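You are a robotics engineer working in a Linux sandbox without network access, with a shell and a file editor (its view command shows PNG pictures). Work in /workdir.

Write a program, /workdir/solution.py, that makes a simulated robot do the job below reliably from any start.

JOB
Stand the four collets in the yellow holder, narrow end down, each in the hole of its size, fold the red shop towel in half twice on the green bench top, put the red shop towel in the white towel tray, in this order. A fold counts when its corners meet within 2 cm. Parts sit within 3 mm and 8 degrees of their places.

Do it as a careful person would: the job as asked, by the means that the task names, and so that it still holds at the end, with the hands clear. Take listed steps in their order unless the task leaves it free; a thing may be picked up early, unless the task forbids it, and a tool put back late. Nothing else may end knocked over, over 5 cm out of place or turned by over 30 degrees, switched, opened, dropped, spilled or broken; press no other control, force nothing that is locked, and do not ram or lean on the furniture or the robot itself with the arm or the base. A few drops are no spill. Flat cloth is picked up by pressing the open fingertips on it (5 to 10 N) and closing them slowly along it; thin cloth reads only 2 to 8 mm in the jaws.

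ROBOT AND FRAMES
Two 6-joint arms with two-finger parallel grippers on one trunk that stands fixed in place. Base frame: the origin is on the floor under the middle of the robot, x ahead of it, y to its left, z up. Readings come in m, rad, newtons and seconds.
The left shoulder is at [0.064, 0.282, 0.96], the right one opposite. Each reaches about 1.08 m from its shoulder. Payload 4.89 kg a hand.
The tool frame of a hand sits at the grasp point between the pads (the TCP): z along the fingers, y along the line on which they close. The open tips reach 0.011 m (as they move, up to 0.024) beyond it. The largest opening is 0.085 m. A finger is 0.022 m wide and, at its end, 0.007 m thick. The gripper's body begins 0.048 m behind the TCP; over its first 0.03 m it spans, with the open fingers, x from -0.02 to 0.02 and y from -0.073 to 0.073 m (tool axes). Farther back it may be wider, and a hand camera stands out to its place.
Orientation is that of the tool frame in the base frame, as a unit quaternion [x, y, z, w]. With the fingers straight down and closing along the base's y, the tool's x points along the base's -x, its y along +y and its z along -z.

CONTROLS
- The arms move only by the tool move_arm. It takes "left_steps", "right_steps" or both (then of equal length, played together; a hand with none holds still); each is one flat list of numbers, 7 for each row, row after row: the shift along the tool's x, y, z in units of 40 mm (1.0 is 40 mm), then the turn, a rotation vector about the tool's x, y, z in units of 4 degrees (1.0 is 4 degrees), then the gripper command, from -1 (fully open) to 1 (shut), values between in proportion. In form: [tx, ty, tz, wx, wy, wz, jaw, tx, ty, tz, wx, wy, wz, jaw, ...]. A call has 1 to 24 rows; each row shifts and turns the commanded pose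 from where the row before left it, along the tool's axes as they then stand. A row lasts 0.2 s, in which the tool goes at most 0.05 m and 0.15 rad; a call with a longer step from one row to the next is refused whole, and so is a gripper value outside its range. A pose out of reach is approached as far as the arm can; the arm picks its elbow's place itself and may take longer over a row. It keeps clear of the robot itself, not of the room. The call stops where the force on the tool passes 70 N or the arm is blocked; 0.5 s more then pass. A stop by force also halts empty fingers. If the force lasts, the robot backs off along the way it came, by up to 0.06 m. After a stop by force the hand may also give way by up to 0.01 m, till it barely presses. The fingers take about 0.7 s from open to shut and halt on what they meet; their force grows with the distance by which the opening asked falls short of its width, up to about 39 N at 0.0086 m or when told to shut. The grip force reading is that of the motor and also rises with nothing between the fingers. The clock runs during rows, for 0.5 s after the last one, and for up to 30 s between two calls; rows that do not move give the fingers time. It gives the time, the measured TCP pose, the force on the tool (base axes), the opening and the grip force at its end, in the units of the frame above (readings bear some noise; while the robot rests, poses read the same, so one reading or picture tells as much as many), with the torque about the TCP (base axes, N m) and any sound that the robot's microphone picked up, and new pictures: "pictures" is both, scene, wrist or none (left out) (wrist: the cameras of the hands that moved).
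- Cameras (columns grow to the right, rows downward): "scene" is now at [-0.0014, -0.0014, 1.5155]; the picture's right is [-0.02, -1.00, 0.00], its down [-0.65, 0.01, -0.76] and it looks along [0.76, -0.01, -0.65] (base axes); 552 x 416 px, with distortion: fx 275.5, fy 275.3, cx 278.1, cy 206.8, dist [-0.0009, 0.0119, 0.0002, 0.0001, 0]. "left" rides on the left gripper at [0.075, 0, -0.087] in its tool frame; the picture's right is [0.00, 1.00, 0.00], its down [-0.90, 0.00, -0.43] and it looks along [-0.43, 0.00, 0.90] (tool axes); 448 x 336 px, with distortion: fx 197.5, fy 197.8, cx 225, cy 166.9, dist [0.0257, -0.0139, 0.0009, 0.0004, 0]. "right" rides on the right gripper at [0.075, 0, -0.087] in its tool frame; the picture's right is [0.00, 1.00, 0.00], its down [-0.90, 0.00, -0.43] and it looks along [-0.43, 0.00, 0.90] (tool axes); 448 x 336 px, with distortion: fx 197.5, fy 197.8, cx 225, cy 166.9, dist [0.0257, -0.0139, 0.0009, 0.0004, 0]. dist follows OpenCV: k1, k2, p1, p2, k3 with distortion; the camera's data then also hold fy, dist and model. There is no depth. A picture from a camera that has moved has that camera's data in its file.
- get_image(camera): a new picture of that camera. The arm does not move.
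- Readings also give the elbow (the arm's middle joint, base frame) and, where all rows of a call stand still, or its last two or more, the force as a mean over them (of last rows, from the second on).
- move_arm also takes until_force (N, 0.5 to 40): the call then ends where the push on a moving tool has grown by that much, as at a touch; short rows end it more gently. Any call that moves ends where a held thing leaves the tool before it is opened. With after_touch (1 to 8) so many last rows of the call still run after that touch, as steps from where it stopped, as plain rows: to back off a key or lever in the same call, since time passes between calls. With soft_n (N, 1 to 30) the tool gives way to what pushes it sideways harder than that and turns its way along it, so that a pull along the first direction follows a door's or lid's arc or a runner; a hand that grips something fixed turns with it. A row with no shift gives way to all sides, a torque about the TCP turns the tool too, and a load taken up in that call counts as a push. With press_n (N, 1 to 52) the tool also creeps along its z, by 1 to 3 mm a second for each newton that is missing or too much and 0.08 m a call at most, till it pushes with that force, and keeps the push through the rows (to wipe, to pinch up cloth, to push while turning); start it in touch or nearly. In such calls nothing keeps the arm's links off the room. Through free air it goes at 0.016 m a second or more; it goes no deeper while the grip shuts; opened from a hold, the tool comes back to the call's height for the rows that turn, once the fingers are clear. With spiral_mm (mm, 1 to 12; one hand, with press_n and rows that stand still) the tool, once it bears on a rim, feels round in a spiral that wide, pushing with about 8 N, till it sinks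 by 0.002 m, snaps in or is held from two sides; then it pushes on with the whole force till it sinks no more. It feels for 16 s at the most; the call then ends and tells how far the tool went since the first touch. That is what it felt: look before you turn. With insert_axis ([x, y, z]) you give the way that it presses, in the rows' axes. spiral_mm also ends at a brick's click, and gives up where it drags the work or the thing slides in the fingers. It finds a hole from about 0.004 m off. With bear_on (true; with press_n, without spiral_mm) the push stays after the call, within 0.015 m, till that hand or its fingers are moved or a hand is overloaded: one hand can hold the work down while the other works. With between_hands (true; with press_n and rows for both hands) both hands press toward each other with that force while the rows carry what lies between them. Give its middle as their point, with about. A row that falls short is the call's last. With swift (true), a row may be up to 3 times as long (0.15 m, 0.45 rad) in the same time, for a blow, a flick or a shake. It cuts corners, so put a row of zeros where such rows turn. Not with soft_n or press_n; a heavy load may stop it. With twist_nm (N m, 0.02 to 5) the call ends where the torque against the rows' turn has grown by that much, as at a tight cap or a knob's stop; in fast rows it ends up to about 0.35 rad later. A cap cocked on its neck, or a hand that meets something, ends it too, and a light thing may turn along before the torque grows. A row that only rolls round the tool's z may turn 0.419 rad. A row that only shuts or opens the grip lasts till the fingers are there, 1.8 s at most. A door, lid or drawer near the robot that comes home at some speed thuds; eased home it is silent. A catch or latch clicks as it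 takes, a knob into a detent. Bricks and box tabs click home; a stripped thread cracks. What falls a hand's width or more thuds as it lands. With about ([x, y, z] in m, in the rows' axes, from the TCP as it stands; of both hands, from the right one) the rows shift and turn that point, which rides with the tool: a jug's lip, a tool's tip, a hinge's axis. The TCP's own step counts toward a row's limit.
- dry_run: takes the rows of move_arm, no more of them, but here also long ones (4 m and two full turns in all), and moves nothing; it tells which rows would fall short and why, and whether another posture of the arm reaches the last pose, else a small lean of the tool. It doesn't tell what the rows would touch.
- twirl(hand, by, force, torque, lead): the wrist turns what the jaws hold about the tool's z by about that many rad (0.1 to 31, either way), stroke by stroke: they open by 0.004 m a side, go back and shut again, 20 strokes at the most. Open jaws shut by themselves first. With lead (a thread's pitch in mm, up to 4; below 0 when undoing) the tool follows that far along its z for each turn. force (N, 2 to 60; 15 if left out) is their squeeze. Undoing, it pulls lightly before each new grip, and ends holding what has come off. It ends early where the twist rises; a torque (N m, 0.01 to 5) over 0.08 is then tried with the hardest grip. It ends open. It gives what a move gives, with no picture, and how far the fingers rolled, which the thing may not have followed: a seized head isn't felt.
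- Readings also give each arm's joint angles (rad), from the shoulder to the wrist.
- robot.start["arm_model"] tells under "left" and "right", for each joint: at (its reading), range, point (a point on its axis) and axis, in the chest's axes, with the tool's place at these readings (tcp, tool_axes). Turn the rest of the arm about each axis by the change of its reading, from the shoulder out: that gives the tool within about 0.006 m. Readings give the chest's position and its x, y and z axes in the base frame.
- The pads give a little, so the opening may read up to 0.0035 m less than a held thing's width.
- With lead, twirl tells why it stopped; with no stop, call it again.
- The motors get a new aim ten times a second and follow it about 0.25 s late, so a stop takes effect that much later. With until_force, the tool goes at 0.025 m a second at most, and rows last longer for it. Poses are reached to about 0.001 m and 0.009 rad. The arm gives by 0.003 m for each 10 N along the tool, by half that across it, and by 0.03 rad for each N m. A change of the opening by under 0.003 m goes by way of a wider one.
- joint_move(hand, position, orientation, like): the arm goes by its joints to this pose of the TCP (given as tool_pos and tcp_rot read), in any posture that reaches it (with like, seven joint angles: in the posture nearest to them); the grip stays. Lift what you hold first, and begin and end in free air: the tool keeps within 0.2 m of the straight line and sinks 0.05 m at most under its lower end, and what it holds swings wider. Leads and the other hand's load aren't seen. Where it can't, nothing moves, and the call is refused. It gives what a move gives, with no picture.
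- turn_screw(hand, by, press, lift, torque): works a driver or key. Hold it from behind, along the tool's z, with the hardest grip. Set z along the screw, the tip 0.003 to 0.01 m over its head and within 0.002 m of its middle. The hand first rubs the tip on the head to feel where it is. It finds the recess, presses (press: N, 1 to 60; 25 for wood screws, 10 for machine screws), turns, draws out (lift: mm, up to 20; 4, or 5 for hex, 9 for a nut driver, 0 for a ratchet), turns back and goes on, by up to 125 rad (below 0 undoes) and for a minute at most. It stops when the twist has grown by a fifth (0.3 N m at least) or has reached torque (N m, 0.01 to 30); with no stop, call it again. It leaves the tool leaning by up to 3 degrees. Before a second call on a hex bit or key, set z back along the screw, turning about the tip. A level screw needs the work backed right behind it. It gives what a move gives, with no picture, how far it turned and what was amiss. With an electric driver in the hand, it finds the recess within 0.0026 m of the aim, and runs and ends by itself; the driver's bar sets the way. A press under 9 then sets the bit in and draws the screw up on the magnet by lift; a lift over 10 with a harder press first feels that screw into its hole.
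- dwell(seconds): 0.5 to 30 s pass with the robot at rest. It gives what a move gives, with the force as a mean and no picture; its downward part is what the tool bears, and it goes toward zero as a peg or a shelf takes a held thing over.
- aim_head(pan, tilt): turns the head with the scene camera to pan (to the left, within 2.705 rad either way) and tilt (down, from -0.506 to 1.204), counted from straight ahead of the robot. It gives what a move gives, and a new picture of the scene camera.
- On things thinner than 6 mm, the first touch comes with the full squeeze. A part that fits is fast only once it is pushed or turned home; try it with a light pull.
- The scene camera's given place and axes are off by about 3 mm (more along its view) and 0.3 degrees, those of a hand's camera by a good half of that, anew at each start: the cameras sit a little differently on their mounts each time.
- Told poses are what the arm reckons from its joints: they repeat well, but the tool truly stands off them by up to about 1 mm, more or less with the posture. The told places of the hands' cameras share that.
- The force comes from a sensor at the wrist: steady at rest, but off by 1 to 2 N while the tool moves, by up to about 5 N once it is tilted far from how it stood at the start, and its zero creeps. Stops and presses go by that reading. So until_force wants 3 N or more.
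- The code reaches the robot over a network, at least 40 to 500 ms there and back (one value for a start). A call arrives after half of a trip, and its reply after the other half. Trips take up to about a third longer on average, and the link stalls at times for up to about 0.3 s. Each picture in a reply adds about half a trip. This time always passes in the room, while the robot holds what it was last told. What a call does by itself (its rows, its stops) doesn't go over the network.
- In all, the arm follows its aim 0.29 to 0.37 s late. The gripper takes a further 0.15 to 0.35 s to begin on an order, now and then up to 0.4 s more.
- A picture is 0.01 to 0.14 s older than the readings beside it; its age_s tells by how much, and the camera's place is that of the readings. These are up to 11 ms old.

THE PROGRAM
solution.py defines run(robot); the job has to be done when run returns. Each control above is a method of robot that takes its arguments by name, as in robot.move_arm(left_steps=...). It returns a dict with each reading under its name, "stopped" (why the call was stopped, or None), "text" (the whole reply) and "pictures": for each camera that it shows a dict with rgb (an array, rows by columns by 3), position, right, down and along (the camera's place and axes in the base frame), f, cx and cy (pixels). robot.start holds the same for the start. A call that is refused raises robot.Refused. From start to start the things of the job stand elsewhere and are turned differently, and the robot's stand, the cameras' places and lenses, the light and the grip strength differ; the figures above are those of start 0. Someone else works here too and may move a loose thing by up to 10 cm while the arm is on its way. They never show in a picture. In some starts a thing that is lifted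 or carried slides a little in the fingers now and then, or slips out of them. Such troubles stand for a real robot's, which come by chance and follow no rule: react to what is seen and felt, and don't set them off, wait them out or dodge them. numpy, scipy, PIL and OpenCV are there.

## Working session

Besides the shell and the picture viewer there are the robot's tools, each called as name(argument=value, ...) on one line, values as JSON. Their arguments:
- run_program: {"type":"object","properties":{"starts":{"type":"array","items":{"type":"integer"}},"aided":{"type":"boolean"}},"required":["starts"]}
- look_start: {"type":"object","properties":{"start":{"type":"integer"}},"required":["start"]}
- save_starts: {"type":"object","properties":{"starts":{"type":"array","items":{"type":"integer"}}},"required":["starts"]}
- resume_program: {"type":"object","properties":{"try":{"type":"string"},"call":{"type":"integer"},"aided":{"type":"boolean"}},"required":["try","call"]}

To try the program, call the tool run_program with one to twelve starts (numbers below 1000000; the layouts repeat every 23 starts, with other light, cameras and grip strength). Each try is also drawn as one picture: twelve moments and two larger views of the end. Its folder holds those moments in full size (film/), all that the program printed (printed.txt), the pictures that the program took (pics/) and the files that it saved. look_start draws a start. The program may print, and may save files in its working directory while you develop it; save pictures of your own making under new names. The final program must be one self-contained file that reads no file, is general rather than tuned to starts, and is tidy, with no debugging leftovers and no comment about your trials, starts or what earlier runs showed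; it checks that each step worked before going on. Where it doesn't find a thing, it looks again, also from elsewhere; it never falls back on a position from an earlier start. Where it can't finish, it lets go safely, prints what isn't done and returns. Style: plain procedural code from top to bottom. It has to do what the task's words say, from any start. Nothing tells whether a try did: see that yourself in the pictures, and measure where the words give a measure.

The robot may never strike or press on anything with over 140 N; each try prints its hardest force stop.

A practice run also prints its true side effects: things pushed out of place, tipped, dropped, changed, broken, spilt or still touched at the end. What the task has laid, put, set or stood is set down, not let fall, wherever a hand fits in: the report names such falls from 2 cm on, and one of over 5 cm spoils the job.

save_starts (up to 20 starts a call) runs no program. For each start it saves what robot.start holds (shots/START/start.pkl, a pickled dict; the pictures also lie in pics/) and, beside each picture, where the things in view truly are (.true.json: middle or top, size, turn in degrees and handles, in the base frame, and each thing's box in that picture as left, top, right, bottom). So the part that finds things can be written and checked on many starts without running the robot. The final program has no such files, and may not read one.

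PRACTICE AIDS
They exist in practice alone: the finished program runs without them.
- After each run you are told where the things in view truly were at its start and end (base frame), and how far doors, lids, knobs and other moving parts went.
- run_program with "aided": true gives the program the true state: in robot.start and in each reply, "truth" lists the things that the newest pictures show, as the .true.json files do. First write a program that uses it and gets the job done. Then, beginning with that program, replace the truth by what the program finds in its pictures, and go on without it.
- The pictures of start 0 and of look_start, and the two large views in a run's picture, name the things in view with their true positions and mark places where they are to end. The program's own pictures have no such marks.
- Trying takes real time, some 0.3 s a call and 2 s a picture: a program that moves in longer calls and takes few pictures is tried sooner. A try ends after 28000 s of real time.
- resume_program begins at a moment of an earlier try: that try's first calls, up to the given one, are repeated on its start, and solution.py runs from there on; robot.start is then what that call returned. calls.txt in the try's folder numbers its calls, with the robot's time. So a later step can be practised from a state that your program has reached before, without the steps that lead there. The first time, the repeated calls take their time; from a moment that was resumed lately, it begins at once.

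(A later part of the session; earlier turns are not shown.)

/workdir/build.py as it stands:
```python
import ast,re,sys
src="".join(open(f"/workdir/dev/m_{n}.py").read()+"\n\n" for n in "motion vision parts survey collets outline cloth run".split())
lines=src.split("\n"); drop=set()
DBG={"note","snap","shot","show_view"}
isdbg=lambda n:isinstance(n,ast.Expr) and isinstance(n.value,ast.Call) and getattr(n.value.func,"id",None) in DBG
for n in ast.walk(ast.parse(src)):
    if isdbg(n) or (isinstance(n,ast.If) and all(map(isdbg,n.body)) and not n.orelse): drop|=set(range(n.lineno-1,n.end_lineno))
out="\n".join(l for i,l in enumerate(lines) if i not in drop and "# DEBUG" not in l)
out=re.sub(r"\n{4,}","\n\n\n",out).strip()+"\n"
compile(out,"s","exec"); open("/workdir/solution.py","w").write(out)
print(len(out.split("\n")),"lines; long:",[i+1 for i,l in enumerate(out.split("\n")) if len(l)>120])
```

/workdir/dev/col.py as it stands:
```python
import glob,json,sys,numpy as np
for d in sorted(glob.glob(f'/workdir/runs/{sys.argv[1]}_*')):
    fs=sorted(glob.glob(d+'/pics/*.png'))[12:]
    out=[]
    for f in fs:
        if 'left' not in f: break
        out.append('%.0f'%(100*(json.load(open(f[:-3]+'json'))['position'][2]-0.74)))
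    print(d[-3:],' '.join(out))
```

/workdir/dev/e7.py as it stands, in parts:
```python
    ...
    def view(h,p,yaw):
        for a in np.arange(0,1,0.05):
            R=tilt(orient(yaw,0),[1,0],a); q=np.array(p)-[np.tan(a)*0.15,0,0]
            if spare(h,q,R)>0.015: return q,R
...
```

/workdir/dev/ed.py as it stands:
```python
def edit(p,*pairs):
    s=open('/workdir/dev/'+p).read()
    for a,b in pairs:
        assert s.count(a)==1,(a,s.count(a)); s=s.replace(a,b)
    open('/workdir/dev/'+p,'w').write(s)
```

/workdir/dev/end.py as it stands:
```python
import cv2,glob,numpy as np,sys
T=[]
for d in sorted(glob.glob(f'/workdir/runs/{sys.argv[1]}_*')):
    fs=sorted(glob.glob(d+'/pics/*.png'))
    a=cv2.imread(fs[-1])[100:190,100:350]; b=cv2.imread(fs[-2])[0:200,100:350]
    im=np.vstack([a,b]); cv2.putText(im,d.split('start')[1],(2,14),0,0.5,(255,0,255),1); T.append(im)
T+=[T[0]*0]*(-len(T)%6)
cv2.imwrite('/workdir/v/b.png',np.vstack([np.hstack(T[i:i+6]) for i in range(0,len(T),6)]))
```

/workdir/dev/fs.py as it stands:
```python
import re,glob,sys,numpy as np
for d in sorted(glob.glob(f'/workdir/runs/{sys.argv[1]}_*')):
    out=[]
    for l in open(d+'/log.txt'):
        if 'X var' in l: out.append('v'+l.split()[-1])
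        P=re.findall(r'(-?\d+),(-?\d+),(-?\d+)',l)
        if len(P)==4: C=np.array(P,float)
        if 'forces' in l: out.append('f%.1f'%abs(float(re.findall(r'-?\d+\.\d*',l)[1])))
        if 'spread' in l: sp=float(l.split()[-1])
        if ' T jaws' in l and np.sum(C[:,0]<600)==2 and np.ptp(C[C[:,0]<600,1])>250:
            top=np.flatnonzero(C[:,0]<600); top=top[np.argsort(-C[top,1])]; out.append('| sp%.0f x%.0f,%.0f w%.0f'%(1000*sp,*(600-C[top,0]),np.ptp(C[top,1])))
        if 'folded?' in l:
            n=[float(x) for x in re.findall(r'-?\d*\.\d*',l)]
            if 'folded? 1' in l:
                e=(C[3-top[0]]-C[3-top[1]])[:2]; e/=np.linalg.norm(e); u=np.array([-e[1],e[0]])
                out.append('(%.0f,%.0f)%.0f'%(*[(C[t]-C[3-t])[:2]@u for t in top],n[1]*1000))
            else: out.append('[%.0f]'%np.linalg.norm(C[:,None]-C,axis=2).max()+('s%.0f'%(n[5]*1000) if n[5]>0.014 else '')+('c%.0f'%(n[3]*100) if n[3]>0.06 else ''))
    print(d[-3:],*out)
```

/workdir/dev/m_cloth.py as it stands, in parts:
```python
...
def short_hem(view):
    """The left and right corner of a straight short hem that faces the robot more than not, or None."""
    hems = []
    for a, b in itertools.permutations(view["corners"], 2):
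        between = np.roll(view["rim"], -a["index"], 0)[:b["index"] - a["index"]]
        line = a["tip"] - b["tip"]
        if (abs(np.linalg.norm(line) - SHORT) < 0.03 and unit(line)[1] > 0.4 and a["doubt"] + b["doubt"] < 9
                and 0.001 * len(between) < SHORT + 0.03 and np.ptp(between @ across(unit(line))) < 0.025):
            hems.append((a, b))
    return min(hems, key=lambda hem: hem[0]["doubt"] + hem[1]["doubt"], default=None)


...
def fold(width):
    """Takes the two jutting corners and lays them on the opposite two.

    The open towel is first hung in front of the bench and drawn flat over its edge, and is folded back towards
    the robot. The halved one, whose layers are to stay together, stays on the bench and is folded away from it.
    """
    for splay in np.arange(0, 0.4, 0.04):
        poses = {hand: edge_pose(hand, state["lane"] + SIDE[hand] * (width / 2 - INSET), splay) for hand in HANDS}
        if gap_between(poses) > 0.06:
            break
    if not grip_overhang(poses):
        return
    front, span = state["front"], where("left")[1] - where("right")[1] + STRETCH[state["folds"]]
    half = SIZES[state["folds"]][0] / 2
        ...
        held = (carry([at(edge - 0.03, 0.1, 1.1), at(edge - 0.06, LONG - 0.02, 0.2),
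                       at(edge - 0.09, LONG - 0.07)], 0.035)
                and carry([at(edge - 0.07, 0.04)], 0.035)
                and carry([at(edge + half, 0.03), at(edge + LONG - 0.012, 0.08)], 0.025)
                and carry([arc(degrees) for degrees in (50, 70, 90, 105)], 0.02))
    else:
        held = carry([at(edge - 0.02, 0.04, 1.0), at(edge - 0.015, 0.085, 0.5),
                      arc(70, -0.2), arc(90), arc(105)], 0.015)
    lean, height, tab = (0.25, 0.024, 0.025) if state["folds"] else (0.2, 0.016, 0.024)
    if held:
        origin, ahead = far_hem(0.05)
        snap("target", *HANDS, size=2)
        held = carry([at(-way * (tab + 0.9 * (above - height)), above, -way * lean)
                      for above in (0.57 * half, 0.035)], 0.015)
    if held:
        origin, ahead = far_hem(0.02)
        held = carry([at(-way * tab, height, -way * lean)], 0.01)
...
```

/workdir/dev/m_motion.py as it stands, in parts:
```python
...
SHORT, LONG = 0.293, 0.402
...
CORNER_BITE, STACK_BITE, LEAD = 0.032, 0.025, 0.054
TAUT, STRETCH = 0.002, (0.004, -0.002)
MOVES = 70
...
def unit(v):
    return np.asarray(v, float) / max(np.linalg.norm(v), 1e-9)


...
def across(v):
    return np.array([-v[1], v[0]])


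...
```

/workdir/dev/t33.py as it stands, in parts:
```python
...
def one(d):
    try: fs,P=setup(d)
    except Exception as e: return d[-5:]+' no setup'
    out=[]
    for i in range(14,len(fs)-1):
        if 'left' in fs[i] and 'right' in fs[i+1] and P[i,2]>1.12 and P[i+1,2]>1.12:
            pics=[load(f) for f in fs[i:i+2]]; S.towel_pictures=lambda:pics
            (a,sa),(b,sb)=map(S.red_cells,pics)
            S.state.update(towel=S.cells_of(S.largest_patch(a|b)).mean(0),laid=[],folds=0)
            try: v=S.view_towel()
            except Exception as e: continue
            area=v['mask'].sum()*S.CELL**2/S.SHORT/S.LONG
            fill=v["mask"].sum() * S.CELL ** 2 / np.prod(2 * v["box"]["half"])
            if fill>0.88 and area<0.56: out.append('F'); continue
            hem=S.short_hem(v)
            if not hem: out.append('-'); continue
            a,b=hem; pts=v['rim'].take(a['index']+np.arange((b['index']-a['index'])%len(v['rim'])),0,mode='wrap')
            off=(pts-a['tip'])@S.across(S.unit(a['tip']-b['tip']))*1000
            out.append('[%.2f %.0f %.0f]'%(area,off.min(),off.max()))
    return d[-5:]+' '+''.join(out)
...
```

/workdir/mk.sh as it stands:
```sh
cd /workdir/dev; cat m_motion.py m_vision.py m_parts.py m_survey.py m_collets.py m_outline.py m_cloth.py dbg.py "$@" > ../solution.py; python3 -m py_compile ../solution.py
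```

run_program(starts=[46050,46034,46024,46011,46010,46042,46036,46045,46029,46051], aided=true)

```text
start 46050: the program ran to its end; ended at 780 s after 317 calls; force stops 0; side effects: none; picture: runs/086_start46050/film.png
truly, at the start (base frame, m): large collet middle [0.953, 0.338, 0.763], turned 123.0 degrees; medium collet middle [0.664, 0.223, 0.76], turned 87.0 degrees; small collet middle [0.686, 0.345, 0.757], turned -26.0 degrees; tiny collet middle [0.783, 0.457, 0.756], turned -26.0 degrees; red shop towel middle [0.886, 0.016, 0.758], its own corners [[0.871, -0.033, 0.741], [1.0, -0.047, 0.776], [0.964, 0.003, 0.741], [0.779, 0.109, 0.741]], 29% lying open; white towel tray top [0.869, -0.45, 0.744], turned -85.0 degrees
truly, at the end (base frame, m): large collet middle [0.953, 0.338, 0.763], turned 123.0 degrees; medium collet middle [0.664, 0.223, 0.76], turned 87.0 degrees; small collet middle [0.686, 0.345, 0.757], turned -26.0 degrees; tiny collet middle [0.783, 0.457, 0.756], turned -26.0 degrees; red shop towel middle [0.743, 0.003, 0.743], its own corners [[0.847, -0.147, 0.743], [0.845, 0.148, 0.741], [0.828, 0.153, 0.741], [0.835, -0.141, 0.741]], 51% lying open; green bench top top [0.97, -0.05, 0.74], turned -90.0 degrees; white towel tray top [0.869, -0.45, 0.744], turned -85.0 degrees
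Not done: fold the towel twice and put it in the tray (end of test).

start 46034: the program ran to its end; ended at 639 s after 295 calls; force stops 0; side effects: none; picture: runs/086_start46034/film.png
truly, at the start (base frame, m): large collet middle [0.909, 0.33, 0.763], turned 59.0 degrees; medium collet middle [0.836, 0.376, 0.76], turned 121.0 degrees; small collet middle [0.801, 0.317, 0.757], turned 170.0 degrees; tiny collet middle [0.668, 0.4, 0.756], turned -8.0 degrees; red shop towel middle [0.848, -0.044, 0.757], its own corners [[0.829, -0.102, 0.741], [0.929, -0.153, 0.776], [0.929, -0.051, 0.741], [0.777, 0.004, 0.744]], 29% lying open; green bench top top [0.97, -0.05, 0.74], turned -90.0 degrees; white towel tray top [0.918, -0.455, 0.744], turned -66.0 degrees
truly, at the end (base frame, m): large collet middle [0.909, 0.33, 0.763], turned 59.0 degrees; medium collet middle [0.836, 0.376, 0.76], turned 121.0 degrees; small collet middle [0.801, 0.317, 0.757], turned 170.0 degrees; tiny collet middle [0.668, 0.4, 0.756], turned -8.0 degrees; red shop towel middle [0.741, -0.012, 0.743], its own corners [[0.83, 0.147, 0.741], [0.825, -0.134, 0.741], [0.836, -0.167, 0.741], [0.837, 0.129, 0.743]], 51% lying open; green bench top top [0.97, -0.05, 0.74], turned -90.0 degrees; white towel tray top [0.918, -0.455, 0.744], turned -66.0 degrees
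Not done: fold the towel twice and put it in the tray (end of test).

start 46024: the program ran to its end; ended at 822 s after 364 calls; force stops 0; side effects: none; picture: runs/086_start46024/film.png
truly, at the start (base frame, m): large collet middle [0.742, 0.373, 0.763], turned -153.0 degrees; medium collet middle [0.937, 0.158, 0.76], turned -174.0 degrees; small collet middle [0.744, 0.462, 0.757], turned -78.0 degrees; tiny collet middle [0.67, 0.219, 0.756], turned 106.0 degrees; red shop towel middle [0.872, -0.086, 0.76], its own corners [[0.856, -0.143, 0.741], [0.96, -0.179, 0.777], [0.938, -0.047, 0.741], [0.765, 0.034, 0.741]], 29% lying open; white towel tray top [0.913, -0.442, 0.744], turned -68.0 degrees
truly, at the end (base frame, m): large collet middle [0.742, 0.373, 0.763], turned -153.0 degrees; medium collet middle [0.937, 0.158, 0.76], turned -174.0 degrees; small collet middle [0.744, 0.462, 0.757], turned -78.0 degrees; tiny collet middle [0.67, 0.219, 0.756], turned 106.0 degrees; red shop towel middle [0.833, -0.009, 0.742], its own corners [[0.928, -0.154, 0.741], [1.045, 0.095, 0.754], [0.647, 0.148, 0.741], [0.646, -0.149, 0.742]], 88% lying open; green bench top top [0.97, -0.05, 0.74], turned -90.0 degrees; white towel tray top [0.913, -0.442, 0.744], turned -68.0 degrees
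Not done: fold the towel twice and put it in the tray (the towel does not stay folded).

start 46011: the program ran to its end; ended at 935 s after 397 calls; force stops 0; side effects: none; picture: runs/086_start46011/film.png
truly, at the start (base frame, m): large collet middle [0.909, 0.33, 0.763], turned 59.0 degrees; medium collet middle [0.836, 0.376, 0.76], turned 121.0 degrees; small collet middle [0.801, 0.317, 0.757], turned 170.0 degrees; tiny collet middle [0.668, 0.4, 0.756], turned -8.0 degrees; red shop towel middle [0.848, -0.044, 0.757], its own corners [[0.829, -0.102, 0.741], [0.929, -0.153, 0.776], [0.929, -0.051, 0.741], [0.777, 0.004, 0.744]], 29% lying open; green bench top top [0.97, -0.05, 0.74], turned -90.0 degrees; white towel tray top [0.918, -0.455, 0.744], turned -66.0 degrees
truly, at the end (base frame, m): large collet middle [0.909, 0.33, 0.763], turned 59.0 degrees; medium collet middle [0.836, 0.376, 0.76], turned 121.0 degrees; small collet middle [0.801, 0.317, 0.757], turned 170.0 degrees; tiny collet middle [0.668, 0.4, 0.756], turned -8.0 degrees; red shop towel middle [0.873, -0.008, 0.744], its own corners [[1.048, 0.036, 0.755], [0.862, -0.005, 0.743], [0.644, -0.105, 0.741], [0.767, 0.156, 0.741]], 59% lying open; green bench top top [0.97, -0.05, 0.74], turned -90.0 degrees; white towel tray top [0.918, -0.455, 0.744], turned -66.0 degrees
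Not done: fold the towel twice and put it in the tray (the towel does not stay folded).

start 46010: the program ran to its end; ended at 766 s after 357 calls; force stops 0; side effects: none; picture: runs/086_start46010/film.png
truly, at the start (base frame, m): large collet middle [0.852, 0.279, 0.763], turned -111.0 degrees; medium collet middle [0.66, 0.256, 0.76], turned -62.0 degrees; small collet middle [0.785, 0.278, 0.757], turned -123.0 degrees; tiny collet middle [0.96, 0.277, 0.756], turned 104.0 degrees; red shop towel middle [0.831, -0.068, 0.759], its own corners [[0.799, -0.115, 0.741], [0.881, -0.175, 0.762], [0.924, -0.108, 0.741], [0.775, 0.039, 0.741]], 28% lying open; green bench top top [0.97, -0.1, 0.74], turned -90.0 degrees; white towel tray top [0.814, -0.477, 0.744], turned -99.0 degrees
truly, at the end (base frame, m): large collet middle [0.852, 0.279, 0.763], turned -111.0 degrees; medium collet middle [0.66, 0.256, 0.76], turned -62.0 degrees; small collet middle [0.785, 0.278, 0.757], turned -123.0 degrees; tiny collet middle [0.96, 0.277, 0.756], turned 104.0 degrees; red shop towel middle [0.839, -0.057, 0.743], its own corners [[0.647, 0.098, 0.746], [0.64, -0.191, 0.749], [1.03, -0.204, 0.741], [0.952, -0.018, 0.756]], 90% lying open; green bench top top [0.97, -0.1, 0.74], turned -90.0 degrees; white towel tray top [0.814, -0.477, 0.744], turned -99.0 degrees; white towel tray middle [0.814, -0.477, 0.755], turned -99.0 degrees
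Not done: fold the towel twice and put it in the tray (the towel does not stay folded).

start 46042: the program ran to its end; ended at 680 s after 323 calls; force stops 0; side effects: none; picture: runs/086_start46042/film.png
truly, at the start (base frame, m): large collet middle [0.978, 0.42, 0.763], turned -88.0 degrees; medium collet middle [0.668, 0.466, 0.76], turned -99.0 degrees; small collet middle [0.754, 0.388, 0.757], turned -158.0 degrees; tiny collet middle [0.965, 0.369, 0.756], turned 79.0 degrees; red shop towel middle [0.897, -0.038, 0.757], its own corners [[0.889, -0.089, 0.741], [1.0, -0.121, 0.776], [0.992, -0.047, 0.741], [0.811, 0.114, 0.741]], 29% lying open; white towel tray top [0.929, -0.308, 0.744], turned -95.0 degrees
truly, at the end (base frame, m): large collet middle [0.978, 0.42, 0.763], turned -88.0 degrees; medium collet middle [0.668, 0.466, 0.76], turned -99.0 degrees; small collet middle [0.754, 0.388, 0.757], turned -158.0 degrees; tiny collet middle [0.965, 0.369, 0.756], turned 79.0 degrees; red shop towel middle [0.73, 0.03, 0.742], its own corners [[0.636, -0.114, 0.745], [0.635, 0.176, 0.743], [0.628, 0.178, 0.741], [0.628, -0.117, 0.741]], 51% lying open; green bench top top [0.97, 0.0, 0.74], turned -90.0 degrees; white towel tray top [0.929, -0.308, 0.744], turned -95.0 degrees
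Not done: fold the towel twice and put it in the tray (end of test).

start 46036: the program ran to its end; ended at 673 s after 318 calls; force stops 0; side effects: none; picture: runs/086_start46036/film.png
truly, at the start (base frame, m): large collet middle [0.932, 0.243, 0.763], turned -145.0 degrees; medium collet middle [0.801, 0.274, 0.76], turned -90.0 degrees; small collet middle [0.796, 0.355, 0.757], turned -126.0 degrees; tiny collet middle [0.711, 0.323, 0.756], turned 5.0 degrees; red shop towel middle [0.952, -0.097, 0.758], its own corners [[0.932, -0.147, 0.741], [1.036, -0.187, 0.776], [1.064, -0.088, 0.741], [0.845, 0.009, 0.741]], 31% lying open; green bench top top [0.97, -0.1, 0.74], turned -90.0 degrees; white towel tray top [0.819, -0.473, 0.744], turned -117.0 degrees; white towel tray middle [0.819, -0.473, 0.755], turned -117.0 degrees
truly, at the end (base frame, m): large collet middle [0.932, 0.243, 0.763], turned -145.0 degrees; medium collet middle [0.801, 0.274, 0.76], turned -90.0 degrees; small collet middle [0.796, 0.355, 0.757], turned -126.0 degrees; tiny collet middle [0.711, 0.323, 0.756], turned 5.0 degrees; red shop towel middle [0.738, -0.049, 0.742], its own corners [[0.641, -0.198, 0.743], [0.64, 0.096, 0.743], [0.637, 0.096, 0.741], [0.637, -0.198, 0.741]], 51% lying open; green bench top top [0.97, -0.1, 0.74], turned -90.0 degrees; white towel tray top [0.819, -0.473, 0.744], turned -117.0 degrees; white towel tray middle [0.819, -0.473, 0.755], turned -117.0 degrees
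Not done: fold the towel twice and put it in the tray (end of test).

start 46045: the program ran to its end; ended at 642 s after 312 calls; force stops 0; side effects: none; picture: runs/086_start46045/film.png
truly, at the start (base frame, m): large collet middle [0.685, 0.308, 0.763], turned -104.0 degrees; medium collet middle [0.917, 0.392, 0.76], turned 59.0 degrees; small collet middle [0.947, 0.224, 0.757], turned 111.0 degrees; tiny collet middle [0.797, 0.383, 0.756], turned 39.0 degrees; red shop towel middle [0.818, -0.013, 0.757], its own corners [[0.808, -0.067, 0.741], [0.925, -0.065, 0.775], [0.918, 0.037, 0.741], [0.679, 0.053, 0.741]], 31% lying open; green bench top top [0.97, -0.05, 0.74], turned -90.0 degrees; white towel tray top [0.912, -0.377, 0.744], turned -98.0 degrees
truly, at the end (base frame, m): large collet middle [0.685, 0.308, 0.763], turned -104.0 degrees; medium collet middle [0.917, 0.392, 0.76], turned 59.0 degrees; small collet middle [0.947, 0.224, 0.757], turned 111.0 degrees; tiny collet middle [0.797, 0.383, 0.756], turned 39.0 degrees; red shop towel middle [0.733, 0.015, 0.742], its own corners [[0.625, -0.129, 0.741], [0.64, 0.167, 0.741], [0.639, 0.165, 0.743], [0.63, -0.129, 0.743]], 52% lying open; green bench top top [0.97, -0.05, 0.74], turned -90.0 degrees; white towel tray top [0.912, -0.377, 0.744], turned -98.0 degrees
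Not done: fold the towel twice and put it in the tray (end of test).

start 46029: the program ran to its end; ended at 953 s after 365 calls; force stops 0; side effects: none; picture: runs/086_start46029/film.png
truly, at the start (base frame, m): large collet middle [0.862, 0.478, 0.763], turned 27.0 degrees; medium collet middle [1.032, 0.371, 0.76], turned -126.0 degrees; small collet middle [0.884, 0.402, 0.757], turned -5.0 degrees; tiny collet middle [0.652, 0.474, 0.756], turned 75.0 degrees; red shop towel middle [0.865, 0.14, 0.757], its own corners [[0.844, 0.086, 0.741], [0.946, 0.037, 0.776], [0.953, 0.147, 0.741], [0.765, 0.281, 0.741]], 30% lying open; green bench top top [0.97, 0.05, 0.74], turned -90.0 degrees; white towel tray top [0.812, -0.343, 0.744], turned -85.0 degrees; white towel tray middle [0.812, -0.343, 0.755], turned -85.0 degrees
truly, at the end (base frame, m): large collet middle [0.862, 0.478, 0.763], turned 27.0 degrees; medium collet middle [1.032, 0.371, 0.76], turned -126.0 degrees; small collet middle [0.884, 0.402, 0.757], turned -5.0 degrees; tiny collet middle [0.652, 0.474, 0.756], turned 75.0 degrees; red shop towel middle [0.837, 0.013, 0.742], its own corners [[0.652, -0.148, 0.741], [0.642, 0.149, 0.741], [0.999, 0.183, 0.741], [0.981, -0.049, 0.753]], 90% lying open; green bench top top [0.97, 0.05, 0.74], turned -90.0 degrees; white towel tray top [0.812, -0.343, 0.744], turned -85.0 degrees
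Not done: fold the towel twice and put it in the tray (the towel does not stay folded).

start 46051: the program ran to its end; ended at 778 s after 336 calls; force stops 0; side effects: none; picture: runs/086_start46051/film.png
truly, at the start (base frame, m): large collet middle [0.929, 0.417, 0.763], turned 61.0 degrees; medium collet middle [0.966, 0.35, 0.76], turned 91.0 degrees; small collet middle [0.701, 0.311, 0.757], turned -153.0 degrees; tiny collet middle [0.849, 0.327, 0.756], turned -30.0 degrees; red shop towel middle [0.947, 0.004, 0.76], its own corners [[0.93, -0.048, 0.741], [1.032, -0.095, 0.777], [0.982, -0.041, 0.769], [0.861, 0.135, 0.741]], 25% lying open; green bench top top [0.97, -0.05, 0.74], turned -90.0 degrees; white towel tray top [0.783, -0.327, 0.744], turned -92.0 degrees; white towel tray middle [0.783, -0.327, 0.755], turned -92.0 degrees
truly, at the end (base frame, m): large collet middle [0.929, 0.417, 0.763], turned 61.0 degrees; medium collet middle [0.966, 0.35, 0.76], turned 91.0 degrees; small collet middle [0.701, 0.311, 0.757], turned -153.0 degrees; tiny collet middle [0.849, 0.327, 0.756], turned -30.0 degrees; red shop towel middle [0.84, 0.003, 0.742], its own corners [[0.646, -0.139, 0.742], [0.642, 0.151, 0.741], [1.031, 0.152, 0.741], [0.967, -0.071, 0.742]], 89% lying open; green bench top top [0.97, -0.05, 0.74], turned -90.0 degrees; white towel tray top [0.783, -0.327, 0.744], turned -92.0 degrees
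Not done: fold the towel twice and put it in the tray (the towel does not stay folded).
```

```bash
cd /workdir && python3 dev/fs.py 086
```

```text
010 v1 v7 | sp2 x7,16 w291 f0.5 (1,4)6 v4 | sp6 x12,14 w288 f0.6 (-8,1)6 v7
011 v0 v4 | sp3 x18,18 w289 f0.2 (5,3)7 v7 | sp2 x15,11 w292 f1.1 (5,2)7
024 v0 v4 | sp3 x17,13 w291 f0.4 (6,2)7 v7 | sp5 x15,17 w285 f0.4 (1,1)8
029 v0 v4 | sp2 x14,15 w291 f1.2 (5,0)8 v7 | sp4 x15,17 w290 f1.3 (3,5)8
034 v0 v4 | sp3 x19,15 w291 f0.1 (5,3)7 v7 f0.3 (-4,-3)7 v4 f0.2 (-11,-7)9
036 v0 v4 | sp10 x13,14 w291 f0.1 (-3,-7)7 v7 | sp2 x13,14 w293 f0.9 (0,0)7 v4 | sp5 x15,12 w288 f0.1 (-3,-4)8
042 v0 v4 | sp3 x17,16 w292 f1.0 (-3,-3)9 v7 | sp3 x9,19 w292 f0.6 (-4,6)7 v4 | sp5 x10,17 w282 f1.3 (-7,-8)9
045 v1 v7 | sp4 x16,15 w291 f0.4 (5,4)8 v4 | sp9 x18,18 w285 f0.4 (6,3)7 v7 | sp2 x15,10 w284 f0.5 (1,-5)6
050 v0 v4 | sp2 x16,15 w292 f0.1 (3,-4)9 v7 | sp5 x14,15 w288 f0.1 (2,5)9 v4 f0.6 (17,12)10
051 v0 v4 | sp2 x16,15 w291 f0.5 (3,1)8 v7 | sp6 x11,16 w288 f0.4 (-6,5)8
```

```bash
cd /workdir && sed "s/out.append('\[%.2f %.0f %.0f\]'%(area,off.min(),off.max()))/out.append('[%.0f]'%(100*np.ptp(v['rim']@S.across(S.unit(a['tip']-b['tip'])))))/; s/if fill>0.88 and area<0.56: out.append('F'); continue/if fill>0.94 and area<0.56: out.append('F'); continue/" dev/t33.py > dev/t43.py; python3 build.py; python3 dev/t43.py 083 084 086 | cut -c4- | sed 's/FFFFFF$//' | tr '\n' ';'
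```

```text
1678 lines; long: []
10 --[37][38]F-[39]--[37][38];11 -------[41][42];13 -[37][41];34 ------[41][42];36 --[41]FFFF---[41][41];37 --[41][41];38 ----[41][41];39 --[41][41];40 --[39][41];41 --[41][42];42 --[41][42];43 ---[41][41];44 -[42][42];45 -[41][40];46 --[41][42];47 --[41][41];48 -[41][41];49 --[41][42];50 --[41][41]FFFFFF---------[39][40]FFFF----[38][39];51 --[41][41];52 -[41][42];53 --[41][41];54 --[41][42];55 ---[41][42];10 [34][34]F[41][41]F[20][20][20][20]--[41][42][37]-[39];11 [37][38]F--------[40][41]F-;24 [40][40]FFF[41][41]F------[40];29 [41][41]F---[41][41]F-----[41];34 [35][36]FF-[23][24]F--[21][21][21];36 [41]F---[41][42]F-[41][41]F;42 [41][42]F----[41][42]F[38][38]F;45 [42]F[42][41]FF-[22]--[36][36]F;50 [42][42]F[41][42]FF--[20][20][20][20]F;51 [41][41]F-[17][17]-----[41][42]F[42];
```

```bash
cd /workdir/dev && python3 - <<'E'
from ed import edit
edit('m_motion.py',('STRETCH = 0.002, (0.004, -0.002)','STRETCH = 0.002, (0.007, -0.002)'))
edit('m_cloth.py',
('''    """The left and right corner of a straight short hem that faces the robot more than not, or None."""
''','''    """The left and right corner of a straight short hem that faces the robot with the open towel behind, or None."""
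'''),
('''np.ptp(between @ across(unit(line))) < 0.025):
''','''np.ptp(between @ across(unit(line))) < 0.025
                and np.ptp(view["rim"] @ across(unit(line))) > 0.7 * LONG):
'''),
('(0.25, 0.024, 0.025)','(0.25, 0.024, 0.024)'),
('''    the robot. The halved one, whose layers are to stay together, stays on the bench and is folded away from it.
''','''    the robot with its hem held taut. The halved one, whose layers are to stay together, stays on the bench and is
    folded away from it.
'''))
E
cd ..; python3 build.py; diff dev/final_083.py solution.py; python3 -m pyflakes solution.py 2>/dev/null; cp solution.py dev/final_087.py
```

```text
1680 lines; long: []
44c44
< TAUT = 0.002
---
> TAUT, STRETCH = 0.002, (0.007, -0.002)
1203c1203
<     """The left and right corner of a straight short hem that faces the robot more than not, or None."""
---
>     """The left and right corner of a straight short hem that faces the robot with the open towel behind, or None."""
1209c1209,1210
<                 and 0.001 * len(between) < SHORT + 0.03 and np.ptp(between @ across(unit(line))) < 0.025):
---
>                 and 0.001 * len(between) < SHORT + 0.03 and np.ptp(between @ across(unit(line))) < 0.025
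>                 and np.ptp(view["rim"] @ across(unit(line))) > 0.7 * LONG):
1230c1231
<             and view["creased"] < 0.11 and view["stepped"] < 0.016)
---
>             and view["creased"] < 0.11 and view["stepped"] < 0.018)
1530c1531,1532
<     the robot. The halved one, whose layers are to stay together, stays on the bench and is folded away from it.
---
>     the robot with its hem held taut. The halved one, whose layers are to stay together, stays on the bench and is
>     folded away from it.
1538c1540
<     front, span = state["front"], where("left")[1] - where("right")[1] - 0.002
---
>     front, span = state["front"], where("left")[1] - where("right")[1] + STRETCH[state["folds"]]
1568c1570
<     lean, height, tab = (0.25, 0.024, 0.025) if state["folds"] else (0.2, 0.016, 0.027)
---
>     lean, height, tab = (0.25, 0.024, 0.024) if state["folds"] else (0.2, 0.016, 0.024)
```

run_program(starts=[46056,46057,46058,46059,46060,46061,46062,46063,46064,46065,46066,46067])

```text
start 46056: the program ran to its end; ended at 585 s after 282 calls; force stops 0; side effects: none; picture: runs/087_start46056/film.png
truly, at the start (base frame, m): large collet middle [0.852, 0.279, 0.763], turned -111.0 degrees; medium collet middle [0.66, 0.256, 0.76], turned -62.0 degrees; small collet middle [0.785, 0.278, 0.757], turned -123.0 degrees; tiny collet middle [0.96, 0.277, 0.756], turned 104.0 degrees; red shop towel middle [0.831, -0.068, 0.759], its own corners [[0.799, -0.115, 0.741], [0.881, -0.175, 0.762], [0.924, -0.108, 0.741], [0.775, 0.039, 0.741]], 28% lying open; green bench top top [0.97, -0.1, 0.74], turned -90.0 degrees; white towel tray top [0.814, -0.477, 0.744], turned -99.0 degrees
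truly, at the end (base frame, m): large collet middle [0.876, 0.201, 0.769], turned -81.0 degrees; medium collet middle [0.82, 0.201, 0.766], turned -122.0 degrees; small collet middle [0.769, 0.201, 0.763], turned 146.0 degrees; tiny collet middle [0.722, 0.2, 0.762], turned 104.0 degrees; red shop towel middle [0.806, -0.476, 0.748], its own corners [[0.699, -0.531, 0.746], [0.7, -0.537, 0.747], [0.701, -0.531, 0.749], [0.7, -0.532, 0.745]], 26% lying open; green bench top top [0.97, -0.1, 0.74], turned -90.0 degrees; white towel tray top [0.814, -0.477, 0.744], turned -99.0 degrees; white towel tray middle [0.814, -0.477, 0.755], turned -99.0 degrees
Done: the collets stand in the holder and the folded towel lies in the tray.

start 46057: the program ran to its end; ended at 890 s after 383 calls; force stops 0; side effects: none; picture: runs/087_start46057/film.png
truly, at the start (base frame, m): large collet middle [0.909, 0.33, 0.763], turned 59.0 degrees; medium collet middle [0.836, 0.376, 0.76], turned 121.0 degrees; small collet middle [0.801, 0.317, 0.757], turned 170.0 degrees; tiny collet middle [0.668, 0.4, 0.756], turned -8.0 degrees; red shop towel middle [0.848, -0.044, 0.757], its own corners [[0.829, -0.102, 0.741], [0.929, -0.153, 0.776], [0.929, -0.051, 0.741], [0.777, 0.004, 0.744]], 29% lying open; green bench top top [0.97, -0.05, 0.74], turned -90.0 degrees; white towel tray top [0.918, -0.455, 0.744], turned -66.0 degrees
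truly, at the end (base frame, m): large collet middle [0.876, 0.25, 0.769], turned 59.0 degrees; medium collet middle [0.819, 0.25, 0.766], turned 61.0 degrees; small collet middle [0.768, 0.249, 0.763], turned 80.0 degrees; tiny collet middle [0.721, 0.25, 0.762], turned -8.0 degrees; red shop towel middle [0.911, -0.461, 0.748], its own corners [[0.851, -0.565, 0.75], [0.849, -0.566, 0.745], [0.849, -0.566, 0.747], [0.855, -0.57, 0.747]], 27% lying open; green bench top top [0.97, -0.05, 0.74], turned -90.0 degrees; white towel tray top [0.918, -0.455, 0.744], turned -66.0 degrees
Done: the collets stand in the holder and the folded towel lies in the tray.

start 46058: the program ran to its end; ended at 556 s after 278 calls; force stops 0; side effects: none; picture: runs/087_start46058/film.png
truly, at the start (base frame, m): large collet middle [0.751, 0.486, 0.763], turned -48.0 degrees; medium collet middle [0.882, 0.31, 0.76], turned -160.0 degrees; small collet middle [0.829, 0.375, 0.757], turned -20.0 degrees; tiny collet middle [0.848, 0.181, 0.756], turned -123.0 degrees; red shop towel middle [0.869, 0.034, 0.758], its own corners [[0.85, -0.016, 0.741], [0.944, -0.085, 0.775], [0.957, 0.022, 0.741], [0.748, 0.162, 0.741]], 27% lying open; green bench top top [0.97, -0.05, 0.74], turned -90.0 degrees; white towel tray top [0.938, -0.407, 0.744], turned -108.0 degrees
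truly, at the end (base frame, m): large collet middle [0.876, 0.25, 0.769], turned -3.0 degrees; medium collet middle [0.82, 0.251, 0.766], turned -10.0 degrees; small collet middle [0.768, 0.251, 0.763], turned -108.0 degrees; tiny collet middle [0.721, 0.251, 0.762], turned -63.0 degrees; red shop towel middle [0.93, -0.408, 0.748], its own corners [[0.814, -0.444, 0.747], [0.816, -0.451, 0.748], [0.815, -0.442, 0.75], [0.815, -0.444, 0.745]], 27% lying open; green bench top top [0.97, -0.05, 0.74], turned -90.0 degrees; white towel tray top [0.938, -0.407, 0.744], turned -108.0 degrees
Done: the collets stand in the holder and the folded towel lies in the tray.

start 46059: the program ran to its end; ended at 562 s after 263 calls; force stops 0; side effects: none; picture: runs/087_start46059/film.png
truly, at the start (base frame, m): large collet middle [0.932, 0.243, 0.763], turned -145.0 degrees; medium collet middle [0.801, 0.274, 0.76], turned -90.0 degrees; small collet middle [0.796, 0.355, 0.757], turned -126.0 degrees; tiny collet middle [0.711, 0.323, 0.756], turned 5.0 degrees; red shop towel middle [0.952, -0.097, 0.758], its own corners [[0.932, -0.147, 0.741], [1.036, -0.187, 0.776], [1.064, -0.088, 0.741], [0.845, 0.009, 0.741]], 31% lying open; white towel tray top [0.819, -0.473, 0.744], turned -117.0 degrees
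truly, at the end (base frame, m): large collet middle [0.875, 0.2, 0.769], turned -100.0 degrees; medium collet middle [0.819, 0.199, 0.766], turned 25.0 degrees; small collet middle [0.767, 0.201, 0.763], turned -66.0 degrees; tiny collet middle [0.721, 0.2, 0.762], turned 6.0 degrees; red shop towel middle [0.816, -0.467, 0.747], its own corners [[0.762, -0.36, 0.752], [0.769, -0.356, 0.745], [0.767, -0.355, 0.746], [0.765, -0.357, 0.75]], 27% lying open; green bench top top [0.97, -0.1, 0.74], turned -90.0 degrees; white towel tray top [0.819, -0.473, 0.744], turned -117.0 degrees; white towel tray middle [0.819, -0.473, 0.755], turned -117.0 degrees
Done: the collets stand in the holder and the folded towel lies in the tray.

start 46060: the program ran to its end; ended at 566 s after 275 calls; force stops 0; side effects: none; picture: runs/087_start46060/film.png
truly, at the start (base frame, m): large collet middle [0.679, 0.345, 0.763], turned -150.0 degrees; medium collet middle [0.937, 0.264, 0.76], turned 172.0 degrees; small collet middle [0.834, 0.304, 0.757], turned -104.0 degrees; tiny collet middle [0.715, 0.287, 0.756], turned 104.0 degrees; red shop towel middle [0.888, -0.071, 0.759], its own corners [[0.896, -0.115, 0.741], [1.009, -0.1, 0.777], [0.927, -0.092, 0.772], [0.777, 0.02, 0.741]], 23% lying open; green bench top top [0.97, -0.1, 0.74], turned -90.0 degrees; white towel tray top [0.881, -0.411, 0.744], turned -80.0 degrees
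truly, at the end (base frame, m): large collet middle [0.876, 0.2, 0.769], turned -105.0 degrees; medium collet middle [0.82, 0.2, 0.766], turned 111.0 degrees; small collet middle [0.767, 0.201, 0.763], turned 165.0 degrees; tiny collet middle [0.721, 0.199, 0.762], turned 105.0 degrees; red shop towel middle [0.877, -0.412, 0.747], its own corners [[0.796, -0.499, 0.747], [0.795, -0.505, 0.748], [0.791, -0.497, 0.75], [0.795, -0.5, 0.745]], 27% lying open; green bench top top [0.97, -0.1, 0.74], turned -90.0 degrees; white towel tray top [0.881, -0.411, 0.744], turned -80.0 degrees
Done: the collets stand in the holder and the folded towel lies in the tray.

start 46061: the program ran to its end; ended at 699 s after 307 calls; force stops 0; side effects: none; picture: runs/087_start46061/film.png
truly, at the start (base frame, m): large collet middle [0.915, 0.491, 0.763], turned -46.0 degrees; medium collet middle [0.908, 0.383, 0.76], turned -51.0 degrees; small collet middle [0.717, 0.488, 0.757], turned 31.0 degrees; tiny collet middle [0.848, 0.375, 0.756], turned -143.0 degrees; red shop towel middle [0.906, 0.046, 0.759], its own corners [[0.88, 0.0, 0.741], [0.973, -0.063, 0.776], [0.894, -0.008, 0.783], [0.828, 0.183, 0.741]], 24% lying open; green bench top top [0.97, 0.0, 0.74], turned -90.0 degrees; white towel tray top [0.817, -0.246, 0.744], turned -100.0 degrees
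truly, at the end (base frame, m): large collet middle [0.876, 0.3, 0.769], turned -163.0 degrees; medium collet middle [0.82, 0.3, 0.766], turned -111.0 degrees; small collet middle [0.767, 0.301, 0.763], turned 90.0 degrees; tiny collet middle [0.722, 0.3, 0.762], turned -140.0 degrees; red shop towel middle [0.813, -0.245, 0.748], its own corners [[0.706, -0.297, 0.746], [0.702, -0.304, 0.748], [0.704, -0.298, 0.75], [0.709, -0.302, 0.745]], 27% lying open; green bench top top [0.97, 0.0, 0.74], turned -90.0 degrees; white towel tray top [0.817, -0.246, 0.744], turned -100.0 degrees
Done: the collets stand in the holder and the folded towel lies in the tray.

start 46062: the program ran to its end; ended at 672 s after 308 calls; force stops 0; side effects: none; picture: runs/087_start46062/film.png
truly, at the start (base frame, m): large collet middle [0.874, 0.371, 0.763], turned 82.0 degrees; medium collet middle [0.708, 0.319, 0.76], turned 106.0 degrees; small collet middle [0.753, 0.432, 0.757], turned 132.0 degrees; tiny collet middle [0.846, 0.155, 0.756], turned -38.0 degrees; red shop towel middle [0.901, -0.074, 0.758], its own corners [[0.9, -0.118, 0.741], [1.02, -0.142, 0.775], [0.942, -0.122, 0.782], [0.754, 0.026, 0.741]], 26% lying open; green bench top top [0.97, -0.1, 0.74], turned -90.0 degrees
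truly, at the end (base frame, m): large collet middle [0.875, 0.2, 0.769], turned 81.0 degrees; medium collet middle [0.82, 0.2, 0.766], turned 45.0 degrees; small collet middle [0.768, 0.201, 0.763], turned 43.0 degrees; tiny collet middle [0.722, 0.199, 0.762], turned 112.0 degrees; red shop towel middle [0.88, -0.355, 0.748], its own corners [[0.79, -0.434, 0.746], [0.789, -0.44, 0.748], [0.786, -0.432, 0.749], [0.793, -0.435, 0.745]], 27% lying open; green bench top top [0.97, -0.1, 0.74], turned -90.0 degrees; white towel tray top [0.89, -0.356, 0.744], turned -87.0 degrees
Done: the collets stand in the holder and the folded towel lies in the tray.

start 46063: the program ran to its end; ended at 660 s after 277 calls; force stops 0; side effects: none; picture: runs/087_start46063/film.png
truly, at the start (base frame, m): large collet middle [0.753, 0.214, 0.763], turned 171.0 degrees; medium collet middle [0.768, 0.426, 0.76], turned 85.0 degrees; small collet middle [0.858, 0.199, 0.757], turned 27.0 degrees; tiny collet middle [0.953, 0.193, 0.756], turned -96.0 degrees; red shop towel middle [0.836, -0.11, 0.758], its own corners [[0.812, -0.151, 0.741], [0.906, -0.213, 0.776], [0.931, -0.112, 0.741], [0.747, 0.008, 0.741]], 30% lying open; green bench top top [0.97, -0.15, 0.74], turned -90.0 degrees; white towel tray top [0.771, -0.506, 0.744], turned -90.0 degrees; white towel tray middle [0.771, -0.506, 0.755], turned -90.0 degrees
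truly, at the end (base frame, m): large collet middle [0.876, 0.15, 0.769], turned -69.0 degrees; medium collet middle [0.82, 0.15, 0.766], turned 24.0 degrees; small collet middle [0.768, 0.15, 0.763], turned -124.0 degrees; tiny collet middle [0.721, 0.15, 0.762], turned -96.0 degrees; red shop towel middle [0.765, -0.511, 0.747], its own corners [[0.667, -0.583, 0.746], [0.669, -0.587, 0.748], [0.667, -0.579, 0.75], [0.669, -0.584, 0.745]], 27% lying open; green bench top top [0.97, -0.15, 0.74], turned -90.0 degrees; white towel tray top [0.771, -0.506, 0.744], turned -90.0 degrees; white towel tray middle [0.771, -0.506, 0.755], turned -90.0 degrees
Done: the collets stand in the holder and the folded towel lies in the tray.

start 46064: the program ran to its end; ended at 589 s after 275 calls; force stops 0; side effects: none; picture: runs/087_start46064/film.png
truly, at the start (base frame, m): large collet middle [0.757, 0.229, 0.763], turned 123.0 degrees; medium collet middle [0.926, 0.413, 0.76], turned 175.0 degrees; small collet middle [0.778, 0.498, 0.757], turned -77.0 degrees; tiny collet middle [0.732, 0.347, 0.756], turned 135.0 degrees; red shop towel middle [0.915, -0.02, 0.757], its own corners [[0.912, -0.066, 0.741], [1.027, -0.073, 0.777], [1.039, 0.062, 0.741], [0.775, 0.072, 0.741]], 34% lying open; white towel tray top [0.817, -0.337, 0.744], turned -115.0 degrees
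truly, at the end (base frame, m): large collet middle [0.875, 0.301, 0.769], turned 138.0 degrees; medium collet middle [0.82, 0.301, 0.766], turned -125.0 degrees; small collet middle [0.769, 0.301, 0.763], turned -166.0 degrees; tiny collet middle [0.722, 0.299, 0.762], turned 105.0 degrees; red shop towel middle [0.81, -0.338, 0.748], its own corners [[0.693, -0.362, 0.747], [0.69, -0.365, 0.748], [0.691, -0.357, 0.749], [0.692, -0.362, 0.745]], 27% lying open; green bench top top [0.97, 0.0, 0.74], turned -90.0 degrees; white towel tray top [0.817, -0.337, 0.744], turned -115.0 degrees
Done: the collets stand in the holder and the folded towel lies in the tray.

start 46065: the program ran to its end; ended at 629 s after 275 calls; force stops 0; side effects: none; picture: runs/087_start46065/film.png
truly, at the start (base frame, m): large collet middle [0.978, 0.42, 0.763], turned -88.0 degrees; medium collet middle [0.668, 0.466, 0.76], turned -99.0 degrees; small collet middle [0.754, 0.388, 0.757], turned -158.0 degrees; tiny collet middle [0.965, 0.369, 0.756], turned 79.0 degrees; red shop towel middle [0.897, -0.038, 0.757], its own corners [[0.889, -0.089, 0.741], [1.0, -0.121, 0.776], [0.992, -0.047, 0.741], [0.811, 0.114, 0.741]], 29% lying open; green bench top top [0.97, 0.0, 0.74], turned -90.0 degrees; white towel tray top [0.929, -0.308, 0.744], turned -95.0 degrees
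truly, at the end (base frame, m): large collet middle [0.876, 0.299, 0.769], turned -43.0 degrees; medium collet middle [0.821, 0.3, 0.766], turned -159.0 degrees; small collet middle [0.768, 0.301, 0.763], turned 111.0 degrees; tiny collet middle [0.722, 0.299, 0.762], turned 34.0 degrees; red shop towel middle [0.921, -0.309, 0.748], its own corners [[0.819, -0.372, 0.746], [0.82, -0.38, 0.748], [0.819, -0.371, 0.749], [0.82, -0.374, 0.745]], 27% lying open; green bench top top [0.97, 0.0, 0.74], turned -90.0 degrees; white towel tray top [0.929, -0.308, 0.744], turned -95.0 degrees
Done: the collets stand in the holder and the folded towel lies in the tray.

start 46066: the program ran to its end; ended at 2942 s after 1290 calls; force stops 0; side effects: none; picture: runs/087_start46066/film.png
truly, at the start (base frame, m): large collet middle [0.794, 0.436, 0.763], turned 134.0 degrees; medium collet middle [0.756, 0.316, 0.76], turned 79.0 degrees; small collet middle [0.894, 0.323, 0.757], turned -140.0 degrees; tiny collet middle [0.693, 0.493, 0.756], turned -129.0 degrees; red shop towel middle [0.88, 0.026, 0.756], its own corners [[0.865, -0.017, 0.741], [0.968, -0.067, 0.776], [0.996, 0.022, 0.741], [0.806, 0.141, 0.741]], 31% lying open; green bench top top [0.97, -0.05, 0.74], turned -90.0 degrees; white towel tray top [0.909, -0.337, 0.744], turned -113.0 degrees
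truly, at the end (base frame, m): large collet middle [0.875, 0.251, 0.769], turned 179.0 degrees; medium collet middle [0.819, 0.251, 0.766], turned 94.0 degrees; small collet middle [0.768, 0.25, 0.763], turned -19.0 degrees; tiny collet middle [0.722, 0.251, 0.762], turned -129.0 degrees; red shop towel middle [0.794, -0.054, 0.748], its own corners [[0.95, -0.172, 0.746], [0.763, -0.107, 0.759], [0.628, 0.104, 0.741], [0.731, 0.014, 0.758]], 29% lying open; green bench top top [0.97, -0.05, 0.74], turned -90.0 degrees; white towel tray top [0.909, -0.337, 0.744], turned -113.0 degrees
Not done: fold the towel twice and put it in the tray (the towel does not stay folded).

start 46067: the program ran to its end; ended at 592 s after 264 calls; force stops 0; side effects: none; picture: runs/087_start46067/film.png
truly, at the start (base frame, m): large collet middle [0.811, 0.421, 0.763], turned 17.0 degrees; medium collet middle [0.709, 0.192, 0.76], turned 67.0 degrees; small collet middle [0.751, 0.352, 0.757], turned -70.0 degrees; tiny collet middle [0.842, 0.325, 0.756], turned -92.0 degrees; red shop towel middle [0.855, -0.075, 0.76], its own corners [[0.864, -0.117, 0.741], [0.985, -0.098, 0.774], [0.937, -0.051, 0.741], [0.7, 0.0, 0.741]], 25% lying open; green bench top top [0.97, -0.05, 0.74], turned -90.0 degrees; white towel tray top [0.918, -0.422, 0.744], turned -68.0 degrees
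truly, at the end (base frame, m): large collet middle [0.875, 0.25, 0.769], turned -30.0 degrees; medium collet middle [0.82, 0.25, 0.766], turned 97.0 degrees; small collet middle [0.768, 0.251, 0.763], turned -160.0 degrees; tiny collet middle [0.722, 0.251, 0.762], turned -92.0 degrees; red shop towel middle [0.916, -0.426, 0.747], its own corners [[0.851, -0.527, 0.747], [0.854, -0.53, 0.749], [0.85, -0.524, 0.75], [0.849, -0.528, 0.745]], 27% lying open; green bench top top [0.97, -0.05, 0.74], turned -90.0 degrees; white towel tray top [0.918, -0.422, 0.744], turned -68.0 degrees
Done: the collets stand in the holder and the folded towel lies in the tray.
```

```bash
cd /workdir && python3 dev/col.py 087; python3 dev/end.py 087; python3 dev/t37.py 087
```

```text
056 31 20 15 20 20 16 20 20 16 21 21 31 21 16 21 23 40
057 31 20 16 20 20 16 31 20 16 20 20 16 20 21 17 21 23 40
058 31 31 20 16 20 20 16 20 20 16 20 21 17 21 23 40
059 31 31 20 16 20 20 16 31 20 16 20 20 16 21 21 17 21 23 40
060 31 20 16 21 20 16 21 20 16 20 21 16 21 23 40
061 31 20 16 20 20 16 21 20 16 21 21 17 31 21 21 21 31 21 17 21 23 40
062 31 23 19 23 20 16 20 20 16 31 21 21 21 31 20 16 20 21 17 21 23 40
063 31 31 20 15 20 16 12 16 20 16 20 21 16 21 23 40
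064 31 23 19 23 20 16 20 20 16 20 21 16 21 23 40
065 31 20 15 20 20 16 21 20 16 21 20 16 20 23 40
066 31 20 16 20 20 16 20 20 16 21 21 17 31 40
067 31 20 16 20 20 16 20 20 16 20 21 17 21 23 40
087 56 3,7 6,6 5,7 "8,6 "9,2 "10,3
087 57 6,7 6,5 6,4 "12,3 "11,4 "10,4
087 58 4,7 5,3 5,3 "13,4 "11,4 "10,4
087 59 3,7 5,7 5,5 "11,3 "11,3 "10,1
087 60 7,7 6,7 5,6 "12,5 "11,5 "11,6
087 61 4,9 7,10 6,10 "14,5 "13,6 "12,6
087 62 5,8 8,7 8,8 "10,4 "11,4 "8,6
087 63 5,8 6,6 4,6 "11,6 "12,4 "11,4
087 64 8,8 6,6 6,4 "11,6 "12,4 "12,6
087 65 6,7 6,7 6,6 "10,6 "12,4 "11,6
087 66 16,8 | 12,-7 10,-15 4,-15 | 8,7 13,12 1,11 "16,-1 "12,1 "6,5 |
087 67 8,7 7,8 8,6 "11,6 "11,4 "11,4
```

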